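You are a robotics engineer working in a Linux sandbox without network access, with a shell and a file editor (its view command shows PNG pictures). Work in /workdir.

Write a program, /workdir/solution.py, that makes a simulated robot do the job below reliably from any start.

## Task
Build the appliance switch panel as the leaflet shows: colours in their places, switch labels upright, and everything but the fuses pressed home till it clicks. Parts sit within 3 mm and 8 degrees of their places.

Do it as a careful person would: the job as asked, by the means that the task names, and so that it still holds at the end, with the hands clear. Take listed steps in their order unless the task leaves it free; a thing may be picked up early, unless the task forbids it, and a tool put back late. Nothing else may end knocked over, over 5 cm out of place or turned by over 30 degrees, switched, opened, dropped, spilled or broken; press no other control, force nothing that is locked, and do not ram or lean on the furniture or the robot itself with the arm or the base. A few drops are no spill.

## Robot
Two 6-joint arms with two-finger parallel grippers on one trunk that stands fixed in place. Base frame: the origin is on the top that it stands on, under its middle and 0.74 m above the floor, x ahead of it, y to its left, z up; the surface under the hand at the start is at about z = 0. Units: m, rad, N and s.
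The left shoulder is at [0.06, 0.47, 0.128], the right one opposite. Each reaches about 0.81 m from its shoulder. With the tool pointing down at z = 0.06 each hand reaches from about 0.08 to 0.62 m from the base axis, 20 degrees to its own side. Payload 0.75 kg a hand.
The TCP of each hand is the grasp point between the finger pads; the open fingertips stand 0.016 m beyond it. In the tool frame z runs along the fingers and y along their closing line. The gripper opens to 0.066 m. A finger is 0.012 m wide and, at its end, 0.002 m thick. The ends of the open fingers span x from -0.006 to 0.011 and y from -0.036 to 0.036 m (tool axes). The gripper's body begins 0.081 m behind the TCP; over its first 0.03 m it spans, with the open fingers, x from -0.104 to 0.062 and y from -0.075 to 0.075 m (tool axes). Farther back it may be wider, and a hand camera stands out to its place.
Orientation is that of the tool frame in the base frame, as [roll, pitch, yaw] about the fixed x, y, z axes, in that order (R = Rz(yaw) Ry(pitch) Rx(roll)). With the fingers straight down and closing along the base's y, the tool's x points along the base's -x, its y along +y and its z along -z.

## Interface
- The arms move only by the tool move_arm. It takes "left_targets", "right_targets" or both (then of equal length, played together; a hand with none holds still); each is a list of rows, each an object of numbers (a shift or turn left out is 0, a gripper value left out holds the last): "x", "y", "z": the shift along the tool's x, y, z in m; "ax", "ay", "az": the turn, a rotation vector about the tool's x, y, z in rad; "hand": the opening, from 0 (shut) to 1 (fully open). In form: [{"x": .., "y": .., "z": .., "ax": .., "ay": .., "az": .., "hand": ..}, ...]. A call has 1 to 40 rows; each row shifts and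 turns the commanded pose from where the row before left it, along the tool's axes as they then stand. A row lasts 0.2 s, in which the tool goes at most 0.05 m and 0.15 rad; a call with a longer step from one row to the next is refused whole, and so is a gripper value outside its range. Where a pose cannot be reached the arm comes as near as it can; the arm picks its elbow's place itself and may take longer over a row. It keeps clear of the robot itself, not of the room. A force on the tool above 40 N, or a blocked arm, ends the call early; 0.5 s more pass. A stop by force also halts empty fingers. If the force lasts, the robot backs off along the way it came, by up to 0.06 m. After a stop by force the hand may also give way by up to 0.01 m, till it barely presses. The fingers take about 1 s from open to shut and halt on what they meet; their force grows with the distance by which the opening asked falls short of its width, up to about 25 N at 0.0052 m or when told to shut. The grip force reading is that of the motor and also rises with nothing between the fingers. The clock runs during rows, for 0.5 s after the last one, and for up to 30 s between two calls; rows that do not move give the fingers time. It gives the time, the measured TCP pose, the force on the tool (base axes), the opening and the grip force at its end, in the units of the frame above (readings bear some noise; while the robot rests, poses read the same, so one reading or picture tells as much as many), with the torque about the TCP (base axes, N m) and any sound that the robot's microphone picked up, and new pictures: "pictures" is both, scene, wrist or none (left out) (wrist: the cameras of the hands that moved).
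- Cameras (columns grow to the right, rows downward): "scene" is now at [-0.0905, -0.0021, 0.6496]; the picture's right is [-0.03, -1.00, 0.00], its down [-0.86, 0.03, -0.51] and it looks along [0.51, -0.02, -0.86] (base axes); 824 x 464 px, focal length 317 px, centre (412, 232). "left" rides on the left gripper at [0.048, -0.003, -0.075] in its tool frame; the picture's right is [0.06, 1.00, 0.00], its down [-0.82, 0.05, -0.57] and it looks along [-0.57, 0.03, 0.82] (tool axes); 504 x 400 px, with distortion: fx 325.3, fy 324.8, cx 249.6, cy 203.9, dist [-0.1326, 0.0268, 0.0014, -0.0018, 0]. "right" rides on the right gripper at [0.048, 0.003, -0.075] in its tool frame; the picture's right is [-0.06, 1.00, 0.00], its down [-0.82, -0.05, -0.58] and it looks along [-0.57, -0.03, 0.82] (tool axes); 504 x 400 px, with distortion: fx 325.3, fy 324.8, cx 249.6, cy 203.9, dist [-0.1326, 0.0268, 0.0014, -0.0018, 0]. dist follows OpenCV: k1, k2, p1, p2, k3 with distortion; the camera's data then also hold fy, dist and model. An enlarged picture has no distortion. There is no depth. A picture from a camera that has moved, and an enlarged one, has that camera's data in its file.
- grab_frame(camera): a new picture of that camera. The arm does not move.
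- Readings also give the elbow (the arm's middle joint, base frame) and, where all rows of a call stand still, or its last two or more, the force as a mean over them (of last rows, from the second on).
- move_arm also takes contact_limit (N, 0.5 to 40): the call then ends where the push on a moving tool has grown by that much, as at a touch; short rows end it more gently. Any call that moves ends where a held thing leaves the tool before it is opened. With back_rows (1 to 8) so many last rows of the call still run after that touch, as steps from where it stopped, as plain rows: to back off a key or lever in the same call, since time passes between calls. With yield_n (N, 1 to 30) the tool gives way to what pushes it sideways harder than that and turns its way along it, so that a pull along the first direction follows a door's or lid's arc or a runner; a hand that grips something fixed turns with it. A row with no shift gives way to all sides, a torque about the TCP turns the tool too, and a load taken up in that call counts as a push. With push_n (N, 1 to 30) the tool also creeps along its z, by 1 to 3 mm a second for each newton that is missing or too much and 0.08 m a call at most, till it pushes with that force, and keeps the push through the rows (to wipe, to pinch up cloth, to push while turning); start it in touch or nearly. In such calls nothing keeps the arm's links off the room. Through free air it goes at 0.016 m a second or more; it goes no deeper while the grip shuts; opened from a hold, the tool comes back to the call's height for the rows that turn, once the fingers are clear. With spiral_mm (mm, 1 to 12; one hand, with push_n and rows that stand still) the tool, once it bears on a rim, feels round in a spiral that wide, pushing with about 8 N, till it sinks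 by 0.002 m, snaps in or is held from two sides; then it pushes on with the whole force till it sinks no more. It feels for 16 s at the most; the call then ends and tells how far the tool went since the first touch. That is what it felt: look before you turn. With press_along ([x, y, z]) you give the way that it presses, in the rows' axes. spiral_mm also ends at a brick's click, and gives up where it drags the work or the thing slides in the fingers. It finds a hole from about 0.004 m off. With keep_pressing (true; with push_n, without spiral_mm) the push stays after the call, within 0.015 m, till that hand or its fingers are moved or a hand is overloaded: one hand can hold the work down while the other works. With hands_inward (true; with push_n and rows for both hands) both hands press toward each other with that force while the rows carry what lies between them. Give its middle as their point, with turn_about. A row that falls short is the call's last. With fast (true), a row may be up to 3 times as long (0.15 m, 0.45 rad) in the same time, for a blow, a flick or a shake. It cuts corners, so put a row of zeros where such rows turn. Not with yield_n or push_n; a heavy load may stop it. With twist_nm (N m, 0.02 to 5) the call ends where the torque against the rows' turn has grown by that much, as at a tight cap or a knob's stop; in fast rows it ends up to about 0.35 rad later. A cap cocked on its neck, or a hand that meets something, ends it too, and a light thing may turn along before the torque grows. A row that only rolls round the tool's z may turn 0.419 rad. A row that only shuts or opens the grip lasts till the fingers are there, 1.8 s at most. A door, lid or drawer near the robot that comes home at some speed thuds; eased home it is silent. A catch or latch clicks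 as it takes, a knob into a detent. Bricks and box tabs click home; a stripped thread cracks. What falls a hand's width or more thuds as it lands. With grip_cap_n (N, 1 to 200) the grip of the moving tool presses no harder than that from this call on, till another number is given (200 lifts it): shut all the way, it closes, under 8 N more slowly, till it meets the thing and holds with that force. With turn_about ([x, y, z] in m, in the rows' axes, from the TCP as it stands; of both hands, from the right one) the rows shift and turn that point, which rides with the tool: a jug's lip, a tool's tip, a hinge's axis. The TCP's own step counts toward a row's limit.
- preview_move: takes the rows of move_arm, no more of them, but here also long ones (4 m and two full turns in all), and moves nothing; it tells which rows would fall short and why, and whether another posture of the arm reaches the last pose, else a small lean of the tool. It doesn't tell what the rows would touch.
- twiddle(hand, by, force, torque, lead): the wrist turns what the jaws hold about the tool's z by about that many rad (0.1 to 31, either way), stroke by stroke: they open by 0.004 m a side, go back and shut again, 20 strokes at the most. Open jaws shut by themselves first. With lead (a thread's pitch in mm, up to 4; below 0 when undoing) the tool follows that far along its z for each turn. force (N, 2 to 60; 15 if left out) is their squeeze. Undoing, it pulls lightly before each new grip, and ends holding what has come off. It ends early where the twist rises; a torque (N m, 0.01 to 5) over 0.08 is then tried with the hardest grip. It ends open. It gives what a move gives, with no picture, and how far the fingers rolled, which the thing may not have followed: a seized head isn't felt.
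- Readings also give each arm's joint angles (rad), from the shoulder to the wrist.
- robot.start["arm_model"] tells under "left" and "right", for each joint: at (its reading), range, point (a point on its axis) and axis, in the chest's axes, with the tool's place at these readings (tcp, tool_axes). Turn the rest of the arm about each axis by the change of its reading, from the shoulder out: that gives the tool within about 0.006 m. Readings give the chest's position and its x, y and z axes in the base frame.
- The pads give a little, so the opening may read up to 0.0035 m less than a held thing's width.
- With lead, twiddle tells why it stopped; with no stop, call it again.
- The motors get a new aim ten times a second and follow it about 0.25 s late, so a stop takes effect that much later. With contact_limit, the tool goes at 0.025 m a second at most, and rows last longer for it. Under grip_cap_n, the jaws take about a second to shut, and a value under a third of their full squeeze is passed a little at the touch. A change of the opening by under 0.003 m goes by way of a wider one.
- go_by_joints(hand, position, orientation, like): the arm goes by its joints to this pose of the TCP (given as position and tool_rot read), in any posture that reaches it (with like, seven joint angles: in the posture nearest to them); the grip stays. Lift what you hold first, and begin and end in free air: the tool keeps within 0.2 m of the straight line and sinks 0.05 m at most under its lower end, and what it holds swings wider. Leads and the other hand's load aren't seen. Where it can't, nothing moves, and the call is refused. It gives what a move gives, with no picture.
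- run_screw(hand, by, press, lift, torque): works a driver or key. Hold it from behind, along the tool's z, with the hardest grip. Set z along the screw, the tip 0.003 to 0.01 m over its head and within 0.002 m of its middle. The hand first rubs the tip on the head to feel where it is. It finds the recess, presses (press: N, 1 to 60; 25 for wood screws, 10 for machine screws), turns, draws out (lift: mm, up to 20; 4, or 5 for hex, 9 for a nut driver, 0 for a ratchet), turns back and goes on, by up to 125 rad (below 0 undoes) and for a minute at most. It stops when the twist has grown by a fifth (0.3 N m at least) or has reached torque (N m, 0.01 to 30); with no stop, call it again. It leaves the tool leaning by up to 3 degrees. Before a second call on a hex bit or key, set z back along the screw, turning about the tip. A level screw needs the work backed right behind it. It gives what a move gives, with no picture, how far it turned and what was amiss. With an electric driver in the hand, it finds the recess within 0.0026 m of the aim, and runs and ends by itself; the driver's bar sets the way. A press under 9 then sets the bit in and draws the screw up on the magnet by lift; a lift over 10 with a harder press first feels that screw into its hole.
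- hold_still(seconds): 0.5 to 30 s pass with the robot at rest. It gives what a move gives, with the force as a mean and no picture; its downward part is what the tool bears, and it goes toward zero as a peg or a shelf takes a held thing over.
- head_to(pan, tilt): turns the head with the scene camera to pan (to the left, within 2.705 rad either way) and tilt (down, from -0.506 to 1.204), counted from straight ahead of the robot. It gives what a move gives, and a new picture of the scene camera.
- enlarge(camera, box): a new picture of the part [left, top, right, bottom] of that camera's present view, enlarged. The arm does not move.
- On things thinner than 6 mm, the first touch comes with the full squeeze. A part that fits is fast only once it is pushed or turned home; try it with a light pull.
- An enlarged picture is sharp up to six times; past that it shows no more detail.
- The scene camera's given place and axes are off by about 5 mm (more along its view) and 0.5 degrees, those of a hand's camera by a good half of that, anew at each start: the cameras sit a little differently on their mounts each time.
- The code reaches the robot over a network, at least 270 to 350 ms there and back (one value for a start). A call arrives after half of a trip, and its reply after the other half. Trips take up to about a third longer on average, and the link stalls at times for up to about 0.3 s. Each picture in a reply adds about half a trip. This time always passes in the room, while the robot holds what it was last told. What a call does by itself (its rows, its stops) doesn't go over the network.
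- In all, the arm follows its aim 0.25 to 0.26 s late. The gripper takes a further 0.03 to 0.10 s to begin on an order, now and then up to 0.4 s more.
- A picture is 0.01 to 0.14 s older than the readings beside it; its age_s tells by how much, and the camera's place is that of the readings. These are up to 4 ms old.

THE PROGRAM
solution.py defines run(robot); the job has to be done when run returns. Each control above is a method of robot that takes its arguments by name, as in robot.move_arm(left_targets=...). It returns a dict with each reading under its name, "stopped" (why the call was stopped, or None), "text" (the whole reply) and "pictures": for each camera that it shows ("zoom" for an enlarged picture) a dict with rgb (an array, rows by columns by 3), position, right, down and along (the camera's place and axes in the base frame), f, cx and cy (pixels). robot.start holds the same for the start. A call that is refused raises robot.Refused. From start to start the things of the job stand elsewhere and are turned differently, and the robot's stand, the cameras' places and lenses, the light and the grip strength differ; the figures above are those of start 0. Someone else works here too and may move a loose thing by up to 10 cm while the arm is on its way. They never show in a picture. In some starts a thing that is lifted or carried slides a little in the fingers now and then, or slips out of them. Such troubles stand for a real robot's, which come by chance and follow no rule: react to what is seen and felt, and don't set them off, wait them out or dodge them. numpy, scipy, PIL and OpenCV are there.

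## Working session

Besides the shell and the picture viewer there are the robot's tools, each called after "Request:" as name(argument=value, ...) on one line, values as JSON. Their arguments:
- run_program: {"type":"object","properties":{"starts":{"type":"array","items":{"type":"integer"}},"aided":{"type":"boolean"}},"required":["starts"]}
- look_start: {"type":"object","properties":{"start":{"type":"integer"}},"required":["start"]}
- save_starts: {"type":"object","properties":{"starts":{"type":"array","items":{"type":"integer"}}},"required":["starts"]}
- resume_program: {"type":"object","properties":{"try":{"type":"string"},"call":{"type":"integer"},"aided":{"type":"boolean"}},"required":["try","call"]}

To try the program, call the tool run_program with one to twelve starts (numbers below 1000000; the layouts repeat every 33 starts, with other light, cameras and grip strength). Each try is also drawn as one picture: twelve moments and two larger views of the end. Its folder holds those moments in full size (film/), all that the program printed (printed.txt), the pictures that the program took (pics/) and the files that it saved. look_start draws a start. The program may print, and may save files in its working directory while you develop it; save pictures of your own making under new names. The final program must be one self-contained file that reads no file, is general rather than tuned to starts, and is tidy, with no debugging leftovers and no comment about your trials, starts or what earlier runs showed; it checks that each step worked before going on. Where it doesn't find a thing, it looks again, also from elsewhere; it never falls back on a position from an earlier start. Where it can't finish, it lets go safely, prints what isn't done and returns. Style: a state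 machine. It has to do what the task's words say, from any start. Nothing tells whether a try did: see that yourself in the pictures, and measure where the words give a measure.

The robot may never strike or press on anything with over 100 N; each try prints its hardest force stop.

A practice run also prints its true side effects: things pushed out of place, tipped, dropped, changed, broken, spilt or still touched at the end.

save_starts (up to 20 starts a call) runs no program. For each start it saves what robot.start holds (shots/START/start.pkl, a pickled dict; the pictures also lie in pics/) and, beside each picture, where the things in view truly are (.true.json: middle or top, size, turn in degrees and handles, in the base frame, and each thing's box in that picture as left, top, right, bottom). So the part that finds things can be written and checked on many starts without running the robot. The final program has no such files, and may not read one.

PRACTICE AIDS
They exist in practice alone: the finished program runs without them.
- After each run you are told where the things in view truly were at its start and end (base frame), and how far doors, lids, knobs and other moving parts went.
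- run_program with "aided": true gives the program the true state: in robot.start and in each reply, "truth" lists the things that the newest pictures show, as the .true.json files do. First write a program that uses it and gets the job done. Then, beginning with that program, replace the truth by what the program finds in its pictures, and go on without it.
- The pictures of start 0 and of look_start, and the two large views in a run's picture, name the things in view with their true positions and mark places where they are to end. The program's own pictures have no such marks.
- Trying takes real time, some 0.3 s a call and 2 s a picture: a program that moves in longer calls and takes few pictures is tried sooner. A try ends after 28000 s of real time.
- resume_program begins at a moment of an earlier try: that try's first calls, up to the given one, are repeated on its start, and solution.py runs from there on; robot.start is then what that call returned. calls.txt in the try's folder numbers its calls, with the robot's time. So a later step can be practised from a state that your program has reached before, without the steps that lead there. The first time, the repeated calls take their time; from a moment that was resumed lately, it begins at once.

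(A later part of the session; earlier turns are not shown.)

Request:
run_program(starts=[46,47,48,49,50,51,52,34,36,38,40,42])

```text
start 46: the program ran to its end; ended at 1484 s after 588 calls; force stops 0; side effects: none; picture: runs/031_start46/film.png
truly, at the start (base frame, m): brown fuse middle [0.343, -0.003, 0.019], turned 62.0 degrees; black fuse middle [0.405, -0.332, 0.019], turned -44.0 degrees; brown fuse middle [0.235, -0.129, 0.019], turned -96.0 degrees; red fuse middle [0.4, -0.161, 0.019], turned 157.0 degrees; fuse yoke middle [0.265, 0.235, 0.018], turned -90.0 degrees; fuse cover middle [0.328, -0.491, 0.007], turned 30.0 degrees; switch yoke middle [0.185, 0.235, 0.018], turned -90.0 degrees; switch cover middle [0.129, -0.316, 0.007], turned -8.0 degrees; orange oven switch middle [0.088, 0.048, 0.02], turned 112.0 degrees; orange fuse barrel middle [0.391, 0.205, 0.021], turned -128.0 degrees; fuse cap middle [0.138, -0.105, 0.01], turned 59.0 degrees; blue fridge switch middle [0.414, -0.06, 0.02], turned -73.0 degrees; blue fuse barrel middle [0.384, 0.363, 0.021], turned -16.0 degrees; fuse cap middle [0.07, -0.129, 0.01], turned 49.0 degrees; green washer switch middle [0.253, 0.347, 0.02], turned 122.0 degrees; green fuse barrel middle [0.217, 0.48, 0.021], turned 162.0 degrees
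truly, at the end (base frame, m): fuse cover middle [0.277, 0.0, 0.059], turned 90.0 degrees; switch yoke middle [0.185, 0.235, 0.018], turned -90.0 degrees; switch cover middle [0.129, -0.316, 0.007], turned -8.0 degrees; orange oven switch middle [0.088, 0.048, 0.02], turned 112.0 degrees; orange fuse barrel middle [0.277, 0.045, 0.059], turned -139.0 degrees; fuse cap middle [0.277, 0.045, 0.084], turned 104.0 degrees; blue fridge switch middle [0.414, -0.06, 0.02], turned -73.0 degrees; blue fuse barrel middle [0.277, 0.015, 0.059], turned -82.0 degrees; fuse cap middle [0.277, -0.045, 0.084], turned 20.0 degrees; green washer switch middle [0.253, 0.347, 0.02], turned 122.0 degrees; green fuse barrel middle [0.277, -0.015, 0.059], turned 75.0 degrees; fuse cap middle [0.277, 0.015, 0.084], turned -179.0 degrees; yellow hood switch middle [0.427, 0.042, 0.02], turned 24.0 degrees; yellow fuse barrel middle [0.277, -0.045, 0.059], turned 177.0 degrees; fuse cap middle [0.277, -0.015, 0.086], turned 24.0 degrees; cable clip box middle [0.63, -0.56, 0.025], turned -98.0 degrees
The panel is built.

start 47: the program ran to its end; ended at 2008 s after 849 calls; force stops 0; side effects: none; picture: runs/031_start47/film.png
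truly, at the start (base frame, m): brown fuse middle [0.569, -0.305, 0.019], turned 116.0 degrees; black fuse middle [0.355, 0.117, 0.019], turned 105.0 degrees; brown fuse middle [0.441, -0.355, 0.019], turned 170.0 degrees; red fuse middle [0.159, -0.033, 0.019], turned -30.0 degrees; fuse yoke middle [0.365, 0.235, 0.018], turned -90.0 degrees; fuse cover middle [0.312, -0.221, 0.007], turned 20.0 degrees; switch yoke middle [0.285, 0.235, 0.018], turned -90.0 degrees; switch cover middle [0.301, -0.368, 0.007], turned 94.0 degrees; orange oven switch middle [0.602, 0.428, 0.02], turned 160.0 degrees; orange fuse barrel middle [0.454, 0.228, 0.021], turned -151.0 degrees; fuse cap middle [0.102, -0.343, 0.01], turned 96.0 degrees; blue fridge switch middle [0.221, 0.113, 0.02], turned 27.0 degrees; blue fuse barrel middle [0.358, 0.381, 0.021], turned -57.0 degrees; fuse cap middle [0.168, -0.165, 0.01], turned 1.0 degrees; green washer switch middle [0.45, 0.373, 0.02], turned 119.0 degrees; green fuse barrel middle [0.183, 0.194, 0.021], turned 38.0 degrees
truly, at the end (base frame, m): fuse cover middle [0.377, 0.0, 0.059], turned -90.0 degrees; switch yoke middle [0.285, 0.235, 0.018], turned -90.0 degrees; switch cover middle [0.301, -0.368, 0.007], turned 94.0 degrees; orange oven switch middle [0.602, 0.428, 0.02], turned 160.0 degrees; orange fuse barrel middle [0.377, 0.045, 0.059], turned 179.0 degrees; fuse cap middle [0.377, -0.015, 0.084], turned -60.0 degrees; blue fridge switch middle [0.221, 0.113, 0.02], turned 27.0 degrees; blue fuse barrel middle [0.377, 0.015, 0.059], turned -103.0 degrees; fuse cap middle [0.377, 0.045, 0.084], turned 15.0 degrees; green washer switch middle [0.45, 0.373, 0.02], turned 119.0 degrees; green fuse barrel middle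 [0.377, -0.015, 0.059], turned 43.0 degrees; fuse cap middle [0.377, -0.045, 0.084], turned -37.0 degrees; yellow hood switch middle [0.464, 0.026, 0.02], turned -16.0 degrees; yellow fuse barrel middle [0.377, -0.045, 0.059], turned 153.0 degrees; fuse cap middle [0.377, 0.015, 0.084], turned -133.0 degrees
The panel is built.

start 48: the program ran to its end; ended at 2584 s after 1134 calls; force stops 0; side effects: none; picture: runs/031_start48/film.png
truly, at the start (base frame, m): brown fuse middle [0.488, -0.233, 0.019], turned -167.0 degrees; black fuse middle [0.243, -0.253, 0.019], turned -38.0 degrees; brown fuse middle [0.34, -0.171, 0.019], turned -122.0 degrees; red fuse middle [0.454, -0.019, 0.019], turned 129.0 degrees; fuse yoke middle [0.315, 0.185, 0.018], turned -90.0 degrees; fuse cover middle [0.588, -0.366, 0.007], turned 116.0 degrees; switch yoke middle [0.235, 0.185, 0.018], turned -90.0 degrees; switch cover middle [0.102, -0.163, 0.007], turned 79.0 degrees; orange oven switch middle [0.491, 0.156, 0.02], turned 112.0 degrees; orange fuse barrel middle [0.295, 0.333, 0.021], turned -69.0 degrees; fuse cap middle [0.277, -0.347, 0.01], turned -66.0 degrees; blue fridge switch middle [0.293, -0.272, 0.02], turned 8.0 degrees; blue fuse barrel middle [0.272, 0.447, 0.021], turned -49.0 degrees; fuse cap middle [0.193, -0.309, 0.01], turned 61.0 degrees; green washer switch middle [0.227, 0.36, 0.02], turned -124.0 degrees; green fuse barrel middle [0.462, 0.34, 0.021], turned -79.0 degrees
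truly, at the end (base frame, m): brown fuse middle [0.327, -0.004, 0.072], turned -128.0 degrees; brown fuse middle [0.327, -0.065, 0.072], turned -116.0 degrees; fuse yoke middle [0.327, -0.05, 0.056], turned -90.0 degrees; fuse cover middle [0.327, -0.05, 0.06], turned -90.0 degrees; switch yoke middle [0.235, 0.185, 0.018], turned -90.0 degrees; switch cover middle [0.102, -0.163, 0.007], turned 79.0 degrees; orange oven switch middle [0.491, 0.156, 0.02], turned 112.0 degrees; fuse cap middle [0.327, -0.095, 0.084], turned -31.0 degrees; blue fridge switch middle [0.293, -0.272, 0.02], turned 8.0 degrees; fuse cap middle [0.327, -0.065, 0.084], turned 99.0 degrees; green washer switch middle [0.227, 0.36, 0.02], turned -124.0 degrees; green fuse barrel middle [0.327, -0.065, 0.059], turned -123.0 degrees; fuse cap middle [0.327, -0.005, 0.085], turned -19.0 degrees; yellow hood switch middle [0.447, -0.144, 0.02], turned 101.0 degrees; yellow fuse barrel middle [0.327, -0.095, 0.059], turned 57.0 degrees; fuse cap middle [0.327, -0.035, 0.085], turned 113.0 degrees
Not done: 4 of the catches didn't click home.

start 49: the program ran to its end; ended at 805 s after 330 calls; force stops 0; side effects: none; picture: runs/031_start49/film.png
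truly, at the start (base frame, m): brown fuse middle [0.388, -0.404, 0.019], turned -95.0 degrees; black fuse middle [0.44, -0.177, 0.019], turned -66.0 degrees; brown fuse middle [0.489, -0.187, 0.019], turned -69.0 degrees; red fuse middle [0.549, -0.194, 0.019], turned 117.0 degrees; fuse yoke middle [0.365, 0.135, 0.018], turned -90.0 degrees; fuse cover middle [0.341, -0.57, 0.007], turned -25.0 degrees; switch yoke middle [0.285, 0.135, 0.018], turned -90.0 degrees; switch cover middle [0.176, -0.296, 0.007], turned 143.0 degrees; orange oven switch middle [0.197, 0.318, 0.02], turned 145.0 degrees; orange fuse barrel middle [0.522, 0.159, 0.021], turned 157.0 degrees; fuse cap middle [0.331, -0.468, 0.01], turned 24.0 degrees; blue fridge switch middle [0.451, -0.106, 0.02], turned 35.0 degrees; blue fuse barrel middle [0.279, 0.4, 0.021], turned -172.0 degrees; fuse cap middle [0.305, -0.239, 0.01], turned 45.0 degrees; green washer switch middle [0.452, -0.049, 0.02], turned -131.0 degrees; green fuse barrel middle [0.587, 0.186, 0.021], turned -18.0 degrees
truly, at the end (base frame, m): brown fuse middle [0.377, -0.055, 0.072], turned -59.0 degrees; fuse cover middle [0.377, -0.1, 0.059], turned 90.0 degrees; switch yoke middle [0.285, 0.135, 0.018], turned -90.0 degrees; switch cover middle [0.176, -0.296, 0.007], turned 143.0 degrees; orange oven switch middle [0.197, 0.318, 0.02], turned 145.0 degrees; orange fuse barrel middle [0.377, -0.055, 0.059], turned 122.0 degrees; fuse cap middle [0.331, -0.468, 0.01], turned 24.0 degrees; blue fridge switch middle [0.451, -0.106, 0.02], turned 35.0 degrees; blue fuse barrel middle [0.377, -0.085, 0.059], turned -140.0 degrees; fuse cap middle [0.305, -0.239, 0.01], turned 45.0 degrees; green washer switch middle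 [0.452, -0.049, 0.02], turned -131.0 degrees; green fuse barrel middle [0.377, -0.115, 0.059], turned -57.0 degrees; fuse cap middle [0.38, -0.248, 0.01], turned -119.0 degrees; yellow hood switch middle [0.116, 0.173, 0.02], turned -82.0 degrees; yellow fuse barrel middle [0.377, -0.145, 0.059], turned -152.0 degrees; fuse cap middle [0.347, -0.334, 0.01], turned 113.0 degrees
Not done: the black fuse for place 2.
Not done: the black cap for place 1.
Not done: the black cap for place 4.
Not done: the black cap for place 2.
Not done: the black cap for place 3.

start 50: the program ran to its end; ended at 1294 s after 510 calls; force stops 0; side effects: none; picture: runs/031_start50/film.png
truly, at the start (base frame, m): brown fuse middle [0.475, -0.343, 0.019], turned 169.0 degrees; black fuse middle [0.199, -0.175, 0.019], turned 125.0 degrees; brown fuse middle [0.597, -0.326, 0.019], turned -133.0 degrees; red fuse middle [0.265, -0.274, 0.019], turned 51.0 degrees; fuse yoke middle [0.365, 0.235, 0.018], turned -90.0 degrees; fuse cover middle [0.532, -0.054, 0.007], turned -70.0 degrees; switch yoke middle [0.285, 0.235, 0.018], turned -90.0 degrees; switch cover middle [0.191, -0.056, 0.007], turned -76.0 degrees; orange oven switch middle [0.518, 0.153, 0.02], turned 72.0 degrees; orange fuse barrel middle [0.429, 0.39, 0.021], turned 42.0 degrees; fuse cap middle [0.132, -0.29, 0.01], turned 5.0 degrees; blue fridge switch middle [0.465, 0.331, 0.02], turned -6.0 degrees; blue fuse barrel middle [0.554, 0.093, 0.021], turned -72.0 degrees; fuse cap middle [0.302, -0.471, 0.01], turned 85.0 degrees; green washer switch middle [0.308, 0.356, 0.02], turned 134.0 degrees; green fuse barrel middle [0.148, 0.322, 0.021], turned 170.0 degrees
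truly, at the end (base frame, m): brown fuse middle [0.377, -0.015, 0.072], turned -159.0 degrees; fuse cover middle [0.377, 0.0, 0.059], turned -90.0 degrees; switch yoke middle [0.285, 0.235, 0.018], turned -90.0 degrees; switch cover middle [0.191, -0.056, 0.007], turned -76.0 degrees; orange oven switch middle [0.518, 0.153, 0.02], turned 72.0 degrees; orange fuse barrel middle [0.377, 0.045, 0.059], turned -7.0 degrees; fuse cap middle [0.377, 0.015, 0.084], turned -105.0 degrees; blue fridge switch middle [0.465, 0.331, 0.02], turned -6.0 degrees; blue fuse barrel middle [0.377, 0.015, 0.059], turned -105.0 degrees; fuse cap middle [0.377, -0.045, 0.084], turned 143.0 degrees; green washer switch middle [0.308, 0.356, 0.02], turned 134.0 degrees; green fuse barrel middle [0.377, -0.015, 0.059], turned 44.0 degrees; fuse cap middle [0.377, -0.015, 0.086], turned -108.0 degrees; yellow hood switch middle [0.286, 0.487, 0.02], turned 34.0 degrees; yellow fuse barrel middle [0.377, -0.045, 0.059], turned 49.0 degrees; fuse cap middle [0.377, 0.045, 0.084], turned 44.0 degrees
The panel is built.

start 51: the program ran to its end; ended at 3032 s after 1194 calls; force stops 0; side effects: none; picture: runs/031_start51/film.png
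truly, at the start (base frame, m): brown fuse middle [0.448, -0.455, 0.019], turned 29.0 degrees; black fuse middle [0.387, -0.135, 0.019], turned -156.0 degrees; brown fuse middle [0.242, -0.03, 0.019], turned 135.0 degrees; red fuse middle [0.521, -0.036, 0.019], turned 83.0 degrees; fuse yoke middle [0.365, 0.235, 0.018], turned -90.0 degrees; fuse cover middle [0.214, -0.391, 0.007], turned 21.0 degrees; switch yoke middle [0.285, 0.235, 0.018], turned -90.0 degrees; switch cover middle [0.104, -0.209, 0.007], turned 55.0 degrees; orange oven switch middle [0.568, 0.406, 0.02], turned -10.0 degrees; orange fuse barrel middle [0.473, 0.308, 0.021], turned -93.0 degrees; fuse cap middle [0.512, -0.108, 0.01], turned -169.0 degrees; blue fridge switch middle [0.231, 0.437, 0.02], turned -170.0 degrees; blue fuse barrel middle [0.317, 0.452, 0.021], turned -60.0 degrees; fuse cap middle [0.39, -0.272, 0.01], turned 127.0 degrees; green washer switch middle [0.482, 0.245, 0.02], turned -115.0 degrees; green fuse barrel middle [0.524, 0.319, 0.021], turned 175.0 degrees
truly, at the end (base frame, m): fuse cover middle [0.377, 0.0, 0.059], turned -90.0 degrees; switch yoke middle [0.285, 0.235, 0.018], turned -90.0 degrees; switch cover middle [0.104, -0.209, 0.007], turned 55.0 degrees; orange oven switch middle [0.568, 0.406, 0.02], turned -10.0 degrees; orange fuse barrel middle [0.377, 0.045, 0.059], turned -139.0 degrees; fuse cap middle [0.377, -0.015, 0.084], turned 171.0 degrees; blue fridge switch middle [0.231, 0.437, 0.02], turned -170.0 degrees; blue fuse barrel middle [0.377, 0.015, 0.059], turned -118.0 degrees; fuse cap middle [0.377, 0.045, 0.084], turned 159.0 degrees; green washer switch middle [0.482, 0.245, 0.02], turned -115.0 degrees; green fuse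 barrel middle [0.377, -0.015, 0.059], turned 133.0 degrees; fuse cap middle [0.377, 0.015, 0.084], turned 17.0 degrees; yellow hood switch middle [0.449, -0.07, 0.02], turned 80.0 degrees; yellow fuse barrel middle [0.377, -0.045, 0.059], turned 166.0 degrees; fuse cap middle [0.377, -0.045, 0.084], turned -137.0 degrees
The panel is built.

start 52: the program ran to its end; ended at 1430 s after 590 calls; force stops 0; side effects: none; picture: runs/031_start52/film.png
truly, at the start (base frame, m): brown fuse middle [0.381, -0.267, 0.019], turned 16.0 degrees; black fuse middle [0.306, -0.473, 0.019], turned 143.0 degrees; brown fuse middle [0.438, -0.176, 0.019], turned 25.0 degrees; red fuse middle [0.541, -0.162, 0.019], turned -105.0 degrees; fuse yoke middle [0.365, 0.135, 0.018], turned -90.0 degrees; fuse cover middle [0.547, -0.539, 0.007], turned -175.0 degrees; switch yoke middle [0.285, 0.135, 0.018], turned -90.0 degrees; switch cover middle [0.273, -0.305, 0.007], turned 143.0 degrees; orange oven switch middle [0.455, -0.047, 0.02], turned 51.0 degrees; orange fuse barrel middle [0.429, 0.287, 0.021], turned 90.0 degrees; fuse cap middle [0.575, -0.412, 0.01], turned -43.0 degrees; blue fridge switch middle [0.115, 0.129, 0.02], turned 112.0 degrees; blue fuse barrel middle [0.476, 0.362, 0.021], turned 74.0 degrees; fuse cap middle [0.188, -0.492, 0.01], turned -173.0 degrees; green washer switch middle [0.277, 0.303, 0.02], turned 161.0 degrees; green fuse barrel middle [0.556, -0.023, 0.021], turned -40.0 degrees
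truly, at the end (base frame, m): fuse cover middle [0.377, -0.1, 0.059], turned -90.0 degrees; switch yoke middle [0.285, 0.135, 0.018], turned -90.0 degrees; switch cover middle [0.273, -0.305, 0.007], turned 143.0 degrees; orange oven switch middle [0.455, -0.047, 0.02], turned 51.0 degrees; orange fuse barrel middle [0.377, -0.055, 0.059], turned 59.0 degrees; fuse cap middle [0.377, -0.055, 0.084], turned 17.0 degrees; blue fridge switch middle [0.115, 0.129, 0.02], turned 112.0 degrees; blue fuse barrel middle [0.377, -0.085, 0.059], turned 30.0 degrees; fuse cap middle [0.377, -0.115, 0.085], turned -61.0 degrees; green washer switch middle [0.277, 0.303, 0.02], turned 161.0 degrees; green fuse barrel middle [0.377, -0.115, 0.059], turned -14.0 degrees; fuse cap middle [0.377, -0.085, 0.086], turned -140.0 degrees; yellow hood switch middle [0.507, -0.315, 0.02], turned 32.0 degrees; yellow fuse barrel middle [0.377, -0.145, 0.059], turned -166.0 degrees; fuse cap middle [0.377, -0.145, 0.084], turned 59.0 degrees
The panel is built.

start 34: the program ran to its end; ended at 1227 s after 497 calls; force stops 0; side effects: none; picture: runs/031_start34/film.png
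truly, at the start (base frame, m): brown fuse middle [0.208, -0.062, 0.019], turned 57.0 degrees; black fuse middle [0.205, -0.469, 0.019], turned 22.0 degrees; brown fuse middle [0.554, -0.348, 0.019], turned -23.0 degrees; red fuse middle [0.389, -0.442, 0.019], turned -14.0 degrees; fuse yoke middle [0.365, 0.135, 0.018], turned -90.0 degrees; fuse cover middle [0.378, -0.333, 0.007], turned -84.0 degrees; switch yoke middle [0.285, 0.135, 0.018], turned -90.0 degrees; switch cover middle [0.233, -0.307, 0.007], turned -105.0 degrees; orange oven switch middle [0.181, 0.114, 0.02], turned 85.0 degrees; orange fuse barrel middle [0.528, -0.011, 0.021], turned 106.0 degrees; fuse cap middle [0.294, -0.496, 0.01], turned 21.0 degrees; blue fridge switch middle [0.542, -0.139, 0.02], turned -150.0 degrees; blue fuse barrel middle [0.45, 0.272, 0.021], turned -32.0 degrees; fuse cap middle [0.534, -0.196, 0.01], turned 176.0 degrees; green washer switch middle [0.461, -0.136, 0.02], turned 28.0 degrees; green fuse barrel middle [0.108, 0.331, 0.021], turned -56.0 degrees
truly, at the end (base frame, m): black fuse middle [0.377, -0.085, 0.072], turned -20.0 degrees; brown fuse middle [0.377, -0.055, 0.072], turned 12.0 degrees; red fuse middle [0.377, -0.145, 0.072], turned 25.0 degrees; fuse yoke middle [0.377, -0.1, 0.056], turned -90.0 degrees; fuse cover middle [0.377, -0.1, 0.059], turned -90.0 degrees; switch yoke middle [0.285, 0.135, 0.018], turned -90.0 degrees; switch cover middle [0.233, -0.307, 0.007], turned -105.0 degrees; orange oven switch middle [0.181, 0.114, 0.02], turned 85.0 degrees; orange fuse barrel middle [0.377, -0.055, 0.059], turned 103.0 degrees; fuse cap middle [0.377, -0.085, 0.084], turned 94.0 degrees; blue fridge switch middle [0.542,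 -0.139, 0.02], turned -150.0 degrees; blue fuse barrel middle [0.377, -0.085, 0.059], turned -64.0 degrees; fuse cap middle [0.377, -0.115, 0.086], turned -153.0 degrees; green washer switch middle [0.461, -0.136, 0.02], turned 28.0 degrees; green fuse barrel middle [0.377, -0.115, 0.059], turned -179.0 degrees; fuse cap middle [0.377, -0.145, 0.086], turned -7.0 degrees
The panel is built.

start 36: the program ran to its end; ended at 1614 s after 695 calls; force stops 0; side effects: none; picture: runs/031_start36/film.png
truly, at the start (base frame, m): brown fuse middle [0.315, -0.263, 0.019], turned 172.0 degrees; black fuse middle [0.436, -0.08, 0.019], turned 139.0 degrees; brown fuse middle [0.548, -0.301, 0.019], turned 80.0 degrees; red fuse middle [0.501, -0.273, 0.019], turned 134.0 degrees; fuse yoke middle [0.362, 0.122, 0.018], turned -91.0 degrees; fuse cover middle [0.367, -0.333, 0.007], turned 92.0 degrees; switch yoke middle [0.295, 0.148, 0.018], turned -90.0 degrees; switch cover middle [0.221, -0.38, 0.007], turned -8.0 degrees; orange oven switch middle [0.469, 0.4, 0.02], turned -84.0 degrees; orange fuse barrel middle [0.118, 0.248, 0.021], turned -101.0 degrees; fuse cap middle [0.514, -0.465, 0.01], turned -20.0 degrees; blue fridge switch middle [0.467, 0.041, 0.02], turned -83.0 degrees; blue fuse barrel middle [0.494, 0.22, 0.021], turned 145.0 degrees; fuse cap middle [0.362, -0.533, 0.01], turned 39.0 degrees; green washer switch middle [0.533, -0.049, 0.02], turned 49.0 degrees; green fuse barrel middle [0.205, 0.013, 0.021], turned -137.0 degrees
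truly, at the end (base frame, m): fuse cover middle [0.377, -0.1, 0.059], turned 90.0 degrees; switch yoke middle [0.295, 0.148, 0.018], turned -90.0 degrees; switch cover middle [0.221, -0.38, 0.007], turned -8.0 degrees; orange oven switch middle [0.469, 0.4, 0.02], turned -84.0 degrees; orange fuse barrel middle [0.377, -0.055, 0.059], turned -166.0 degrees; fuse cap middle [0.377, -0.055, 0.084], turned 42.0 degrees; blue fridge switch middle [0.467, 0.041, 0.02], turned -83.0 degrees; blue fuse barrel middle [0.377, -0.085, 0.059], turned 113.0 degrees; fuse cap middle [0.377, -0.145, 0.084], turned 89.0 degrees; green washer switch middle [0.533, -0.049, 0.02], turned 49.0 degrees; green fuse barrel middle [0.377, -0.115, 0.059], turned -151.0 degrees; fuse cap middle [0.377, -0.085, 0.086], turned 150.0 degrees; yellow hood switch middle [0.538, 0.06, 0.02], turned -23.0 degrees; yellow fuse barrel middle [0.377, -0.145, 0.059], turned 105.0 degrees; fuse cap middle [0.377, -0.115, 0.086], turned -76.0 degrees
The panel is built.

start 38: the program ran to its end; ended at 1407 s after 468 calls; force stops 5, the hardest at 46 N; side effects: none; picture: runs/031_start38/film.png
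truly, at the start (base frame, m): brown fuse middle [0.185, -0.274, 0.019], turned 118.0 degrees; black fuse middle [0.147, -0.257, 0.019], turned -62.0 degrees; brown fuse middle [0.159, -0.366, 0.019], turned 130.0 degrees; red fuse middle [0.538, -0.171, 0.019], turned 78.0 degrees; fuse yoke middle [0.365, 0.135, 0.018], turned -90.0 degrees; fuse cover middle [0.192, -0.567, 0.007], turned 94.0 degrees; switch yoke middle [0.285, 0.135, 0.018], turned -90.0 degrees; switch cover middle [0.334, -0.28, 0.007], turned -34.0 degrees; orange oven switch middle [0.189, 0.266, 0.02], turned 16.0 degrees; orange fuse barrel middle [0.193, 0.054, 0.021], turned 27.0 degrees; fuse cap middle [0.074, -0.248, 0.01], turned -132.0 degrees; blue fridge switch middle [0.469, 0.029, 0.02], turned -57.0 degrees; blue fuse barrel middle [0.516, 0.109, 0.021], turned 68.0 degrees; fuse cap middle [0.29, -0.413, 0.01], turned 61.0 degrees; green washer switch middle [0.654, 0.266, 0.02], turned -51.0 degrees; green fuse barrel middle [0.123, 0.181, 0.021], turned 85.0 degrees
truly, at the end (base frame, m): brown fuse middle [0.173, -0.294, 0.005], turned 148.0 degrees; black fuse middle [0.147, -0.257, 0.019], turned -62.0 degrees; brown fuse middle [0.159, -0.366, 0.019], turned 130.0 degrees; red fuse middle [0.538, -0.171, 0.019], turned 78.0 degrees; fuse yoke middle [0.377, -0.1, 0.056], turned -90.0 degrees; fuse cover middle [0.166, -0.227, 0.007], turned 146.0 degrees; switch yoke middle [0.285, 0.135, 0.018], turned -90.0 degrees; switch cover middle [0.334, -0.28, 0.007], turned -34.0 degrees; orange oven switch middle [0.189, 0.266, 0.02], turned 16.0 degrees; orange fuse barrel middle [0.377, -0.055, 0.059], turned 15.0 degrees; fuse cap middle [0.074, -0.248, 0.01],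 turned -132.0 degrees; blue fridge switch middle [0.469, 0.029, 0.02], turned -57.0 degrees; blue fuse barrel middle [0.377, -0.085, 0.059], turned 45.0 degrees; fuse cap middle [0.29, -0.413, 0.01], turned 61.0 degrees; green washer switch middle [0.654, 0.266, 0.02], turned -51.0 degrees; green fuse barrel middle [0.377, -0.115, 0.059], turned 74.0 degrees
Not done: the white fuse cover.
Not done: the brown fuse for place 1.
Not done: the black fuse for place 2.
Not done: the brown fuse for place 3.
Not done: the red fuse for place 4.
Not done: the black cap for place 1.
Not done: the black cap for place 4.
Not done: the black cap for place 2.
Not done: the black cap for place 3.

start 40: the program ran to its end; ended at 1521 s after 603 calls; force stops 0; side effects: none; picture: runs/031_start40/film.png
truly, at the start (base frame, m): brown fuse middle [0.318, -0.496, 0.019], turned -178.0 degrees; black fuse middle [0.557, -0.298, 0.019], turned 167.0 degrees; brown fuse middle [0.259, -0.385, 0.019], turned -31.0 degrees; red fuse middle [0.392, -0.179, 0.019], turned -90.0 degrees; fuse yoke middle [0.365, 0.235, 0.018], turned -90.0 degrees; fuse cover middle [0.141, -0.047, 0.007], turned -87.0 degrees; switch yoke middle [0.285, 0.235, 0.018], turned -90.0 degrees; switch cover middle [0.09, -0.307, 0.007], turned 58.0 degrees; orange oven switch middle [0.577, 0.234, 0.02], turned -114.0 degrees; orange fuse barrel middle [0.286, 0.448, 0.021], turned 35.0 degrees; fuse cap middle [0.317, -0.123, 0.01], turned 14.0 degrees; blue fridge switch middle [0.49, 0.308, 0.02], turned 60.0 degrees; blue fuse barrel middle [0.113, 0.341, 0.021], turned -159.0 degrees; fuse cap middle [0.257, -0.464, 0.01], turned -3.0 degrees; green washer switch middle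 [0.227, 0.094, 0.02], turned 69.0 degrees; green fuse barrel middle [0.453, 0.407, 0.021], turned 40.0 degrees
truly, at the end (base frame, m): brown fuse middle [0.377, -0.015, 0.072], turned -23.0 degrees; fuse cover middle [0.377, 0.0, 0.059], turned -90.0 degrees; switch yoke middle [0.285, 0.235, 0.018], turned -90.0 degrees; switch cover middle [0.09, -0.307, 0.007], turned 58.0 degrees; orange oven switch middle [0.577, 0.234, 0.02], turned -114.0 degrees; orange fuse barrel middle [0.377, 0.045, 0.059], turned -22.0 degrees; fuse cap middle [0.377, -0.015, 0.086], turned -16.0 degrees; blue fridge switch middle [0.49, 0.308, 0.02], turned 60.0 degrees; blue fuse barrel middle [0.377, 0.015, 0.059], turned 16.0 degrees; fuse cap middle [0.377, 0.015, 0.084], turned 142.0 degrees; green washer switch middle [0.227, 0.094, 0.02], turned 69.0 degrees; green fuse barrel middle [0.377, -0.015, 0.059], turned -13.0 degrees; fuse cap middle [0.377, -0.045, 0.084], turned -30.0 degrees; yellow hood switch middle [0.493, 0.031, 0.02], turned -10.0 degrees; yellow fuse barrel middle [0.377, -0.045, 0.059], turned 78.0 degrees; fuse cap middle [0.377, 0.045, 0.084], turned -121.0 degrees
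The panel is built.

start 42: the program ran to its end; ended at 1158 s after 467 calls; force stops 0; side effects: none; picture: runs/031_start42/film.png
truly, at the start (base frame, m): brown fuse middle [0.437, -0.515, 0.019], turned 163.0 degrees; black fuse middle [0.273, -0.22, 0.019], turned 119.0 degrees; brown fuse middle [0.538, -0.363, 0.019], turned 106.0 degrees; red fuse middle [0.213, -0.13, 0.019], turned -37.0 degrees; fuse yoke middle [0.366, 0.185, 0.018], turned -94.0 degrees; fuse cover middle [0.376, -0.304, 0.007], turned -95.0 degrees; switch yoke middle [0.285, 0.185, 0.018], turned -90.0 degrees; switch cover middle [0.289, -0.337, 0.007], turned 85.0 degrees; orange oven switch middle [0.468, 0.122, 0.02], turned -119.0 degrees; orange fuse barrel middle [0.398, 0.3, 0.021], turned -100.0 degrees; fuse cap middle [0.599, -0.495, 0.01], turned 170.0 degrees; blue fridge switch middle [0.485, -0.01, 0.02], turned -68.0 degrees; blue fuse barrel middle [0.221, 0.228, 0.021], turned -18.0 degrees; fuse cap middle [0.464, -0.417, 0.01], turned -2.0 degrees; green washer switch middle [0.298, 0.353, 0.02], turned -125.0 degrees; green fuse barrel middle [0.509, 0.18, 0.021], turned -90.0 degrees
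truly, at the end (base frame, m): brown fuse middle [0.377, -0.065, 0.072], turned -140.0 degrees; black fuse middle [0.377, -0.035, 0.072], turned 98.0 degrees; brown fuse middle [0.377, -0.005, 0.072], turned 137.0 degrees; fuse yoke middle [0.377, -0.05, 0.056], turned -90.0 degrees; fuse cover middle [0.377, -0.05, 0.059], turned -90.0 degrees; switch yoke middle [0.285, 0.185, 0.018], turned -90.0 degrees; switch cover middle [0.289, -0.337, 0.007], turned 85.0 degrees; orange oven switch middle [0.468, 0.122, 0.02], turned -119.0 degrees; fuse cap middle [0.377, -0.005, 0.086], turned -132.0 degrees; blue fridge switch middle [0.485, -0.01, 0.02], turned -68.0 degrees; fuse cap middle [0.377, -0.095, 0.084], turned 43.0 degrees; green washer switch middle [0.298, 0.353, 0.02], turned -125.0 degrees; green fuse barrel middle [0.377, -0.065, 0.059], turned -118.0 degrees; fuse cap middle [0.377, -0.065, 0.086], turned -123.0 degrees; yellow hood switch middle [0.38, 0.419, 0.02], turned -143.0 degrees; yellow fuse barrel middle [0.377, -0.095, 0.059], turned -164.0 degrees
The panel is built.
```

```bash
cd /workdir; for d in runs/031_start*; do echo "== ${d#*_} $(grep -h '## push cap' $d/log.txt | awk '{printf "%s%s t%s o%s n%s %s%s; ", $5,$6,$8,$12,$14,$15,($17!=""?"(U:"$17$18")":"")}' | cut -c1-600)"; done; echo; grep -h "## push" runs/031*/log.txt | grep -v "push cap" | awk '{print $4,($4=="fuse"?$5:""),$(NF-1)=="last"?$(NF-2):$(NF-1)}' | sort | uniq -c
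```

```text
== start34 45r t1 o1 n10 S1P0; -45r t0 o2 n22 S2P0(U:snap); 15r t1 o1 n14 S1P0; -15r t0 o1 n8 S1P0; 
== start36 45r t1 o1 n7 S1P1(U:pop); 45r t0 o3 n15 S4P2(U:snap); 45r t0 o1 n16 S1P0; -45r t0 o1 n11 S1P0; 15r t0 o2 n8 S2P0; -15r t0 o0 n0 S0P0; 
== start38 
== start40 45l t1 o1 n14 S1P0; -45r t0 o1 n14 S1P0; 15l t6 o1 n17 S1P1(U:pop); 15l t6 o2 n12 S2P1(U:pop); 15l t7 o1 n17 S1P0; 
== start42 45r t11 o1 n1 S1P0; -45r t0 o1 n16 S1P0; -15r t0 o1 n24 S1P0(U:snap); 
== start46 -45r t0 o1 n13 S1P0; 15l t1 o1 n14 S1P0; -15r t1 o1 n9 S1P0; 45l t1 o1 n16 S1P0; 
== start47 45l t1 o2 n15 S2P0; -45r t0 o1 n12 S1P0; 15l t6 o3 n12 S3P0; -15r t5 o1 n21 S0P0; 15l t6 o2 n12 S1P0; -15r t6 o1 n17 S1P0; 
== start48 45r t0 o1 n14 S1P0; -45r t1 o1 n14 S1P0; -15r t0 o1 n13 S1P0; 15r t1 o1 n17 S1P1(U:pop); 15r t0 o2 n19 S0P0; -15r t1 o3 n20 S0P0; -15r t0 o3 n17 S2P0; 15r t2 o2 n20 S0P0; 45r t3 o4 n14 S2P1(U:snap); 45r t3 o3 n11 S1P1(U:snap); 45r t3 o4 n12 S2P1; 45r t3 o3 n16 S1P1(U:snap); -45r t0 o4 n21 S1P1(U:snap); -45r t1 o6 n20 S3P0; -15r t1 o4 n19 S0P0; 15r t0 o4 n19 S0P0; 
== start49 
== start50 45l t0 o1 n14 S1P0; -45r t1 o1 n18 S1P0; 15l t5 o1 n19 S1P0; -15r t7 o0 n0 S0P0; 
== start51 45l t1 o1 n13 S1P0; -45r t1 o1 n14 S1P1; -45r t0 o1 n2 S1P0; 15l t8 o1 n14 S1P1(U:pop); 15l t8 o1 n8 S1P0; -15r t9 o1 n5 S1P1(U:pop); -15r t8 o2 n12 S1P0; 15l t8 o2 n7 S1P0; 15l t8 o2 n15 S1P0; -15r t8 o4 n17 S3P0; -45r t1 o4 n6 S3P0; 45l t1 o2 n17 S1P0; 15l t10 o1 n10 S1P1; 15l t9 o3 n8 S3P0; 
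== start52 45r t0 o1 n9 S1P0; -45r t0 o1 n18 S1P1(U:pop); -45r t1 o1 n20 S1P0; 15r t0 o1 n9 S1P0; -15r t1 o1 n12 S1P0; 

     13 barrel  S0P0
     53 barrel  S1P0
      1 fuse 15 S0P0
      4 fuse cover S0P0
     12 fuse cover S1P0
     12 fuse yoke S1P0
```

```bash
cd /workdir && for k in 36 40 48 51 52 42 34; do grep -h -B1 "## push cap" runs/031_start$k/log.txt | grep -B1 "last [ps]" | grep -v "^--" | head -4 | awk '/ramp/{printf "%s ...",$3; for(i=NF-6;i<=NF;i++) printf " %s",$i; print ""; next}{print "   '$k'",$0}' ; done | cut -c1-260; echo; for k in 46 50 47; do grep -h -B1 "## push cap" runs/031_start$k/log.txt | grep ramp | head -3 | awk '{printf "%s ...",$3; for(i=NF-4;i<=NF;i++) printf " %s",$i; print ""}'; done
```

```text
-1.6,-0.4,0.5/4,7 ... -1.8,-0.1,0.3/-1,5 -1.7,-0.0,0.2/2,8 -1.6,-0.1,0.3/-6,6 -1.4,-0.1,0.3/-4,6 -1.4,-0.1,0.2/-1,8 -1.3,-0.3,-0.5/-0,6*snap -0.5,-0.3,-0.1/3,1*pop
   36 [400]   ## push cap 45 r tilt 1 elb 1.01 owed 1 steps 7 S1P1 last pop
4.7,-2.5,5.5/-2,-0 ... 3.1,-2.3,0.8/-4,2 3.2,-2.4,0.6/0,5 3.3,-2.4,0.5/0,7 3.4,-2.4,0.4/1,8 4.2,-2.4,0.2/1,10 3.9,-2.4,-0.8/2,12*snap+pop+pop 3.7,-2.9,-0.3/-3,-1*snap
   36 [447]   ## push cap 45 r tilt 0 elb 0.96 owed 3 steps 15 S4P2 last snap
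0.3,0.6,4.7/-2,-1 ... -0.6,0.6,0.2/4,10 -1.6,0.7,0.1/-3,6 -1.5,0.6,0.2/-4,5 -1.3,0.5,0.2/-3,6 -1.2,0.6,0.2/-2,7 -0.8,0.9,-0.5/0,10*snap 0.3,0.9,2.3/3,0*pop
   40 [448]   ## push cap 15 l tilt 6 elb 0.91 owed 1 steps 17 S1P1 last pop
-0.7,-0.4,0.5/3,3 ... -1.3,-0.5,0.5/-5,3 -1.2,-0.5,0.5/-4,3 -1.1,-0.5,0.3/-3,4 -1.0,-0.4,0.3/-2,5 0.3,-0.2,0.2/3,10 -0.2,-0.3,-0.7/1,9*snap -0.5,-0.4,-0.1/-2,-1*pop
   40 [485]   ## push cap 15 l tilt 6 elb 0.93 owed 2 steps 12 S2P1 last pop
0.3,-1.5,7.5/2,0 ... -1.1,-0.9,0.3/3,6 -1.2,-1.0,0.4/-3,2 -1.2,-1.0,0.4/-2,3 -1.1,-1.1,0.3/-2,4 -1.1,-1.1,0.3/0,5 -1.4,-1.2,-0.5/4,12*snap -1.0,-1.2,-0.3/-1,-1*pop
   48 [522]   ## push cap 15 r tilt 1 elb 1.09 owed 1 steps 17 S1P1 last pop
0.6,1.1,2.4/1,0 ... -0.7,0.4,-0.7/-7,2 -0.6,0.4,-0.8/-1,4 -0.6,0.4,-0.8/-1,6 -0.4,0.5,-0.8/-0,7 -0.3,0.5,-0.9/-1,9 -0.2,0.5,-1.0/3,15*pop -0.3,0.5,-0.8/8,5*snap
   48 [790]   ## push cap 45 r tilt 3 elb 0.98 owed 4 steps 14 S2P1 last snap
0.4,0.1,6.6/-1,-1 ... -2.4,-0.6,-0.1/5,6 -2.4,-0.6,0.0/4,6 -2.4,-0.7,-0.1/6,6 -2.7,-0.6,-0.9/6,10 -2.8,-0.7,-0.6/-0,6 -2.2,-0.7,-1.1/6,9*snap -2.2,-0.7,-1.1/4,2*pop
   51 [752]   ## push cap 15 l tilt 8 elb 0.95 owed 1 steps 14 S1P1 last pop
-0.5,-0.5,0.6/-1,-0 ... -0.5,-0.5,0.6/-1,-0 -0.4,-0.5,0.5/4,4 0.0,-0.6,0.1/6,8 -0.1,-0.6,0.2/-1,7 0.1,-0.7,0.2/2,8 -0.4,-0.7,-0.7/2,12*snap -0.4,-0.6,-0.6/1,1*pop
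   51 [825]   ## push cap -15 r tilt 9 elb 0.95 owed 1 steps 5 S1P1 last pop
0.6,1.1,4.2/-1,-1 ... -1.5,1.5,0.0/-2,4 -1.5,1.4,-0.1/1,6 -1.5,1.4,-0.1/1,7 -1.5,1.4,-0.2/2,8 -1.3,1.3,-0.3/1,10 -1.0,1.3,-1.3/2,10*snap -0.6,1.6,-1.0/0,0*pop
   52 [446]   ## push cap -45 r tilt 0 elb 1.45 owed 1 steps 18 S1P1 last pop
-0.1,1.6,1.8/0,-0 ... -0.5,1.4,0.3/-2,4 -0.4,1.4,0.3/-4,3 -0.5,1.3,0.1/-0,6 -0.4,1.2,-0.0/2,10 -0.4,1.0,0.1/-4,8 -0.7,0.9,0.1/-4,6 0.6,-0.0,1.0/3,0*snap
   42 [463]   ## push cap -15 r tilt 0 elb 1.05 owed 1 steps 24 S1P0 last snap
0.6,-0.5,6.0/2,0 ... 0.0,-0.7,0.1/-2,4 0.0,-0.7,0.1/-0,6 0.0,-0.7,0.0/1,9 -0.1,-0.8,-0.1/1,10 -0.4,-0.7,0.0/-1,8 -0.3,-0.8,0.0/-2,8 1.7,-0.4,1.8/1,0*snap
   34 [406]   ## push cap -45 r tilt 0 elb 1.40 owed 2 steps 22 S2P0 last snap

-0.6,0.0,3.5/0,-0 ... -2.1,-0.3,0.1/0,5 -2.1,-0.2,0.1/1,6 -2.1,-0.1,-0.1/4,10 -2.5,-0.3,-0.9/1,6*snap -2.4,-0.6,0.4/-2,-2
1.1,-0.4,4.8/-1,-0 ... 0.5,-0.8,0.1/-3,6 0.5,-0.8,0.1/-1,6 0.4,-1.0,-0.1/4,10 0.1,-0.7,-0.9/-1,5*snap 0.3,-0.8,-0.7/-1,-0
0.2,0.3,3.7/2,0 ... -0.5,0.2,0.7/1,2 -0.7,0.2,0.3/-6,2 -0.6,0.2,0.2/-3,4 -1.3,-0.1,0.5/-1,1*snap -1.1,-0.8,1.2/1,-1
0.7,1.2,3.5/0,-0 ... -0.8,1.6,0.5/-5,3 -0.6,1.6,0.4/-2,4 -0.6,1.6,0.3/3,8 -0.4,1.3,-0.6/3,9*snap 0.4,2.2,1.5/-5,-2
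1.0,-1.9,7.3/1,0 ... 0.6,-1.7,-0.1/-5,5 0.6,-1.7,-0.2/0,8 0.9,-1.8,-0.2/3,10 0.3,-1.8,-1.2/5,15*snap 1.6,-1.3,0.6/-5,-2
0.2,-0.3,4.3/4,0 ... -1.7,0.5,0.5/-2,4 -1.7,0.3,0.5/-0,4 -1.7,0.4,0.4/2,6 -1.9,0.3,-0.7/4,11*snap -0.8,0.6,3.1/-5,-2
-0.0,0.6,1.5/1,0 ... 0.2,0.5,-0.6/4,8 0.2,0.5,-0.6/4,9 -0.0,0.5,-0.7/-2,5 -0.1,0.4,-1.6/6,12*snap -0.4,0.7,-0.7/3,0
-1.0,-0.2,0.8/1,0 ... -0.7,-0.1,0.3/-6,3 -0.4,-0.3,0.2/2,9 -0.4,-0.4,-0.0/3,11 -0.8,-0.4,-1.0/6,15*snap -1.5,0.2,0.4/3,1
-0.6,-0.2,1.9/1,-0 ... -0.5,0.8,0.1/2,4 -0.5,0.8,-0.0/-0,4 -0.5,0.8,-0.1/2,6 -1.1,0.6,-1.1/6,11*snap -1.2,2.3,-0.7/2,1
```

```bash
cd /workdir && grep -h " tap " runs/019*/log.txt | grep ";" | grep "snap\|pop" | sed 's/  */ /g' | cut -c1-140 | head -40; grep -h "cyc " runs/02[0-2]*/log.txt | grep pop | cut -c1-200 | head
```

```text
[391] tap 10.0N F[-0. -1. 8.] moved[-0.22 0.72] h0.7 ; snap end [0.57 -0.73 0.50]
[400] tap 8.5N F[0. 0. 5.] moved[-0.75 0.81] h-0.4 ; snap end [0.08 -0.07 -3.40]
[409] tap 8.5N F[0. 1. 2.] moved[-0.42 0.86] h0.2 ; snap end [0.72 -0.44 -0.00]
[416] tap 7.0N F[-1. 0. 5.] moved[-0.04 0.95] h0.4 ; snap end [0.66 0.19 0.41]
[402] tap 13.0N snap+pop F[-3. -2. 7.] moved[0.08 -0.12] h-1.2 ; end [2.50 2.81 -0.98]
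[426] tap 10.0N snap F[-2. -2. 7.] moved[-0.78 -1.35] h0.2 ; end [0.31 -0.59 1.66]
[441] tap 16.0N snap F[-2. -2. 11.] moved[0.12 0.02] h-1.4 ; end [0.70 0.60 -0.48]
[368] tap 10.0N F[-0. -0. 7.] moved[-0.39 0.00] h0.2 ; snap end [-0.02 0.27 -1.60]
[377] tap 8.5N F[-0. -0. 5.] moved[-0.83 -0.07] h0.4 ; snap end [-0.22 -0.24 -0.30]
[394] tap 13.0N snap F[ 2. 3. 13.] moved[-1.12 -0.19] h-0.9 ; end [0.63 -1.01 -1.81]
[405] tap 10.0N F[0. 1. 5.] moved[-0.53 -2.04] h0.0 ; snap end [0.70 -0.71 -1.20]
[398] tap 14.5N F[-0. -1. 10.] moved[-1.01 -1.72] h-0.3 ; snap end [0.32 -0.29 -0.29]
[415] tap 14.5N snap F[-2. -2. 11.] moved[-0.93 -0.94] h-1.2 ; end [0.27 0.58 -1.02]
[432] tap 14.5N snap F[-2. -2. 10.] moved[-0.67 -1.50] h-1.0 ; end [-0.32 -0.87 0.28]
[441] tap 7.0N F[-1. 0. 4.] moved[-0.49 -0.69] h0.3 ; snap end [-0.32 0.38 4.15]
[356] tap 13.0N snap+pop F[-2. 2. 8.] moved[-0.73 1.50] h-1.2 ; end [-0.32 0.17 0.39]
[368] tap 13.0N F[ 2. 1. 10.] moved[-0.66 -0.67] h-0.1 ; snap end [0.25 0.41 -2.11]
[382] tap 14.5N snap+pop F[-1. -0. 13.] moved[-0.19 1.20] h-1.3 ; end [0.40 0.46 -0.18]
[390] tap 10.0N F[-0. 1. 6.] moved[-0.89 -1.08] h0.3 ; snap end [0.12 0.23 0.40]
```

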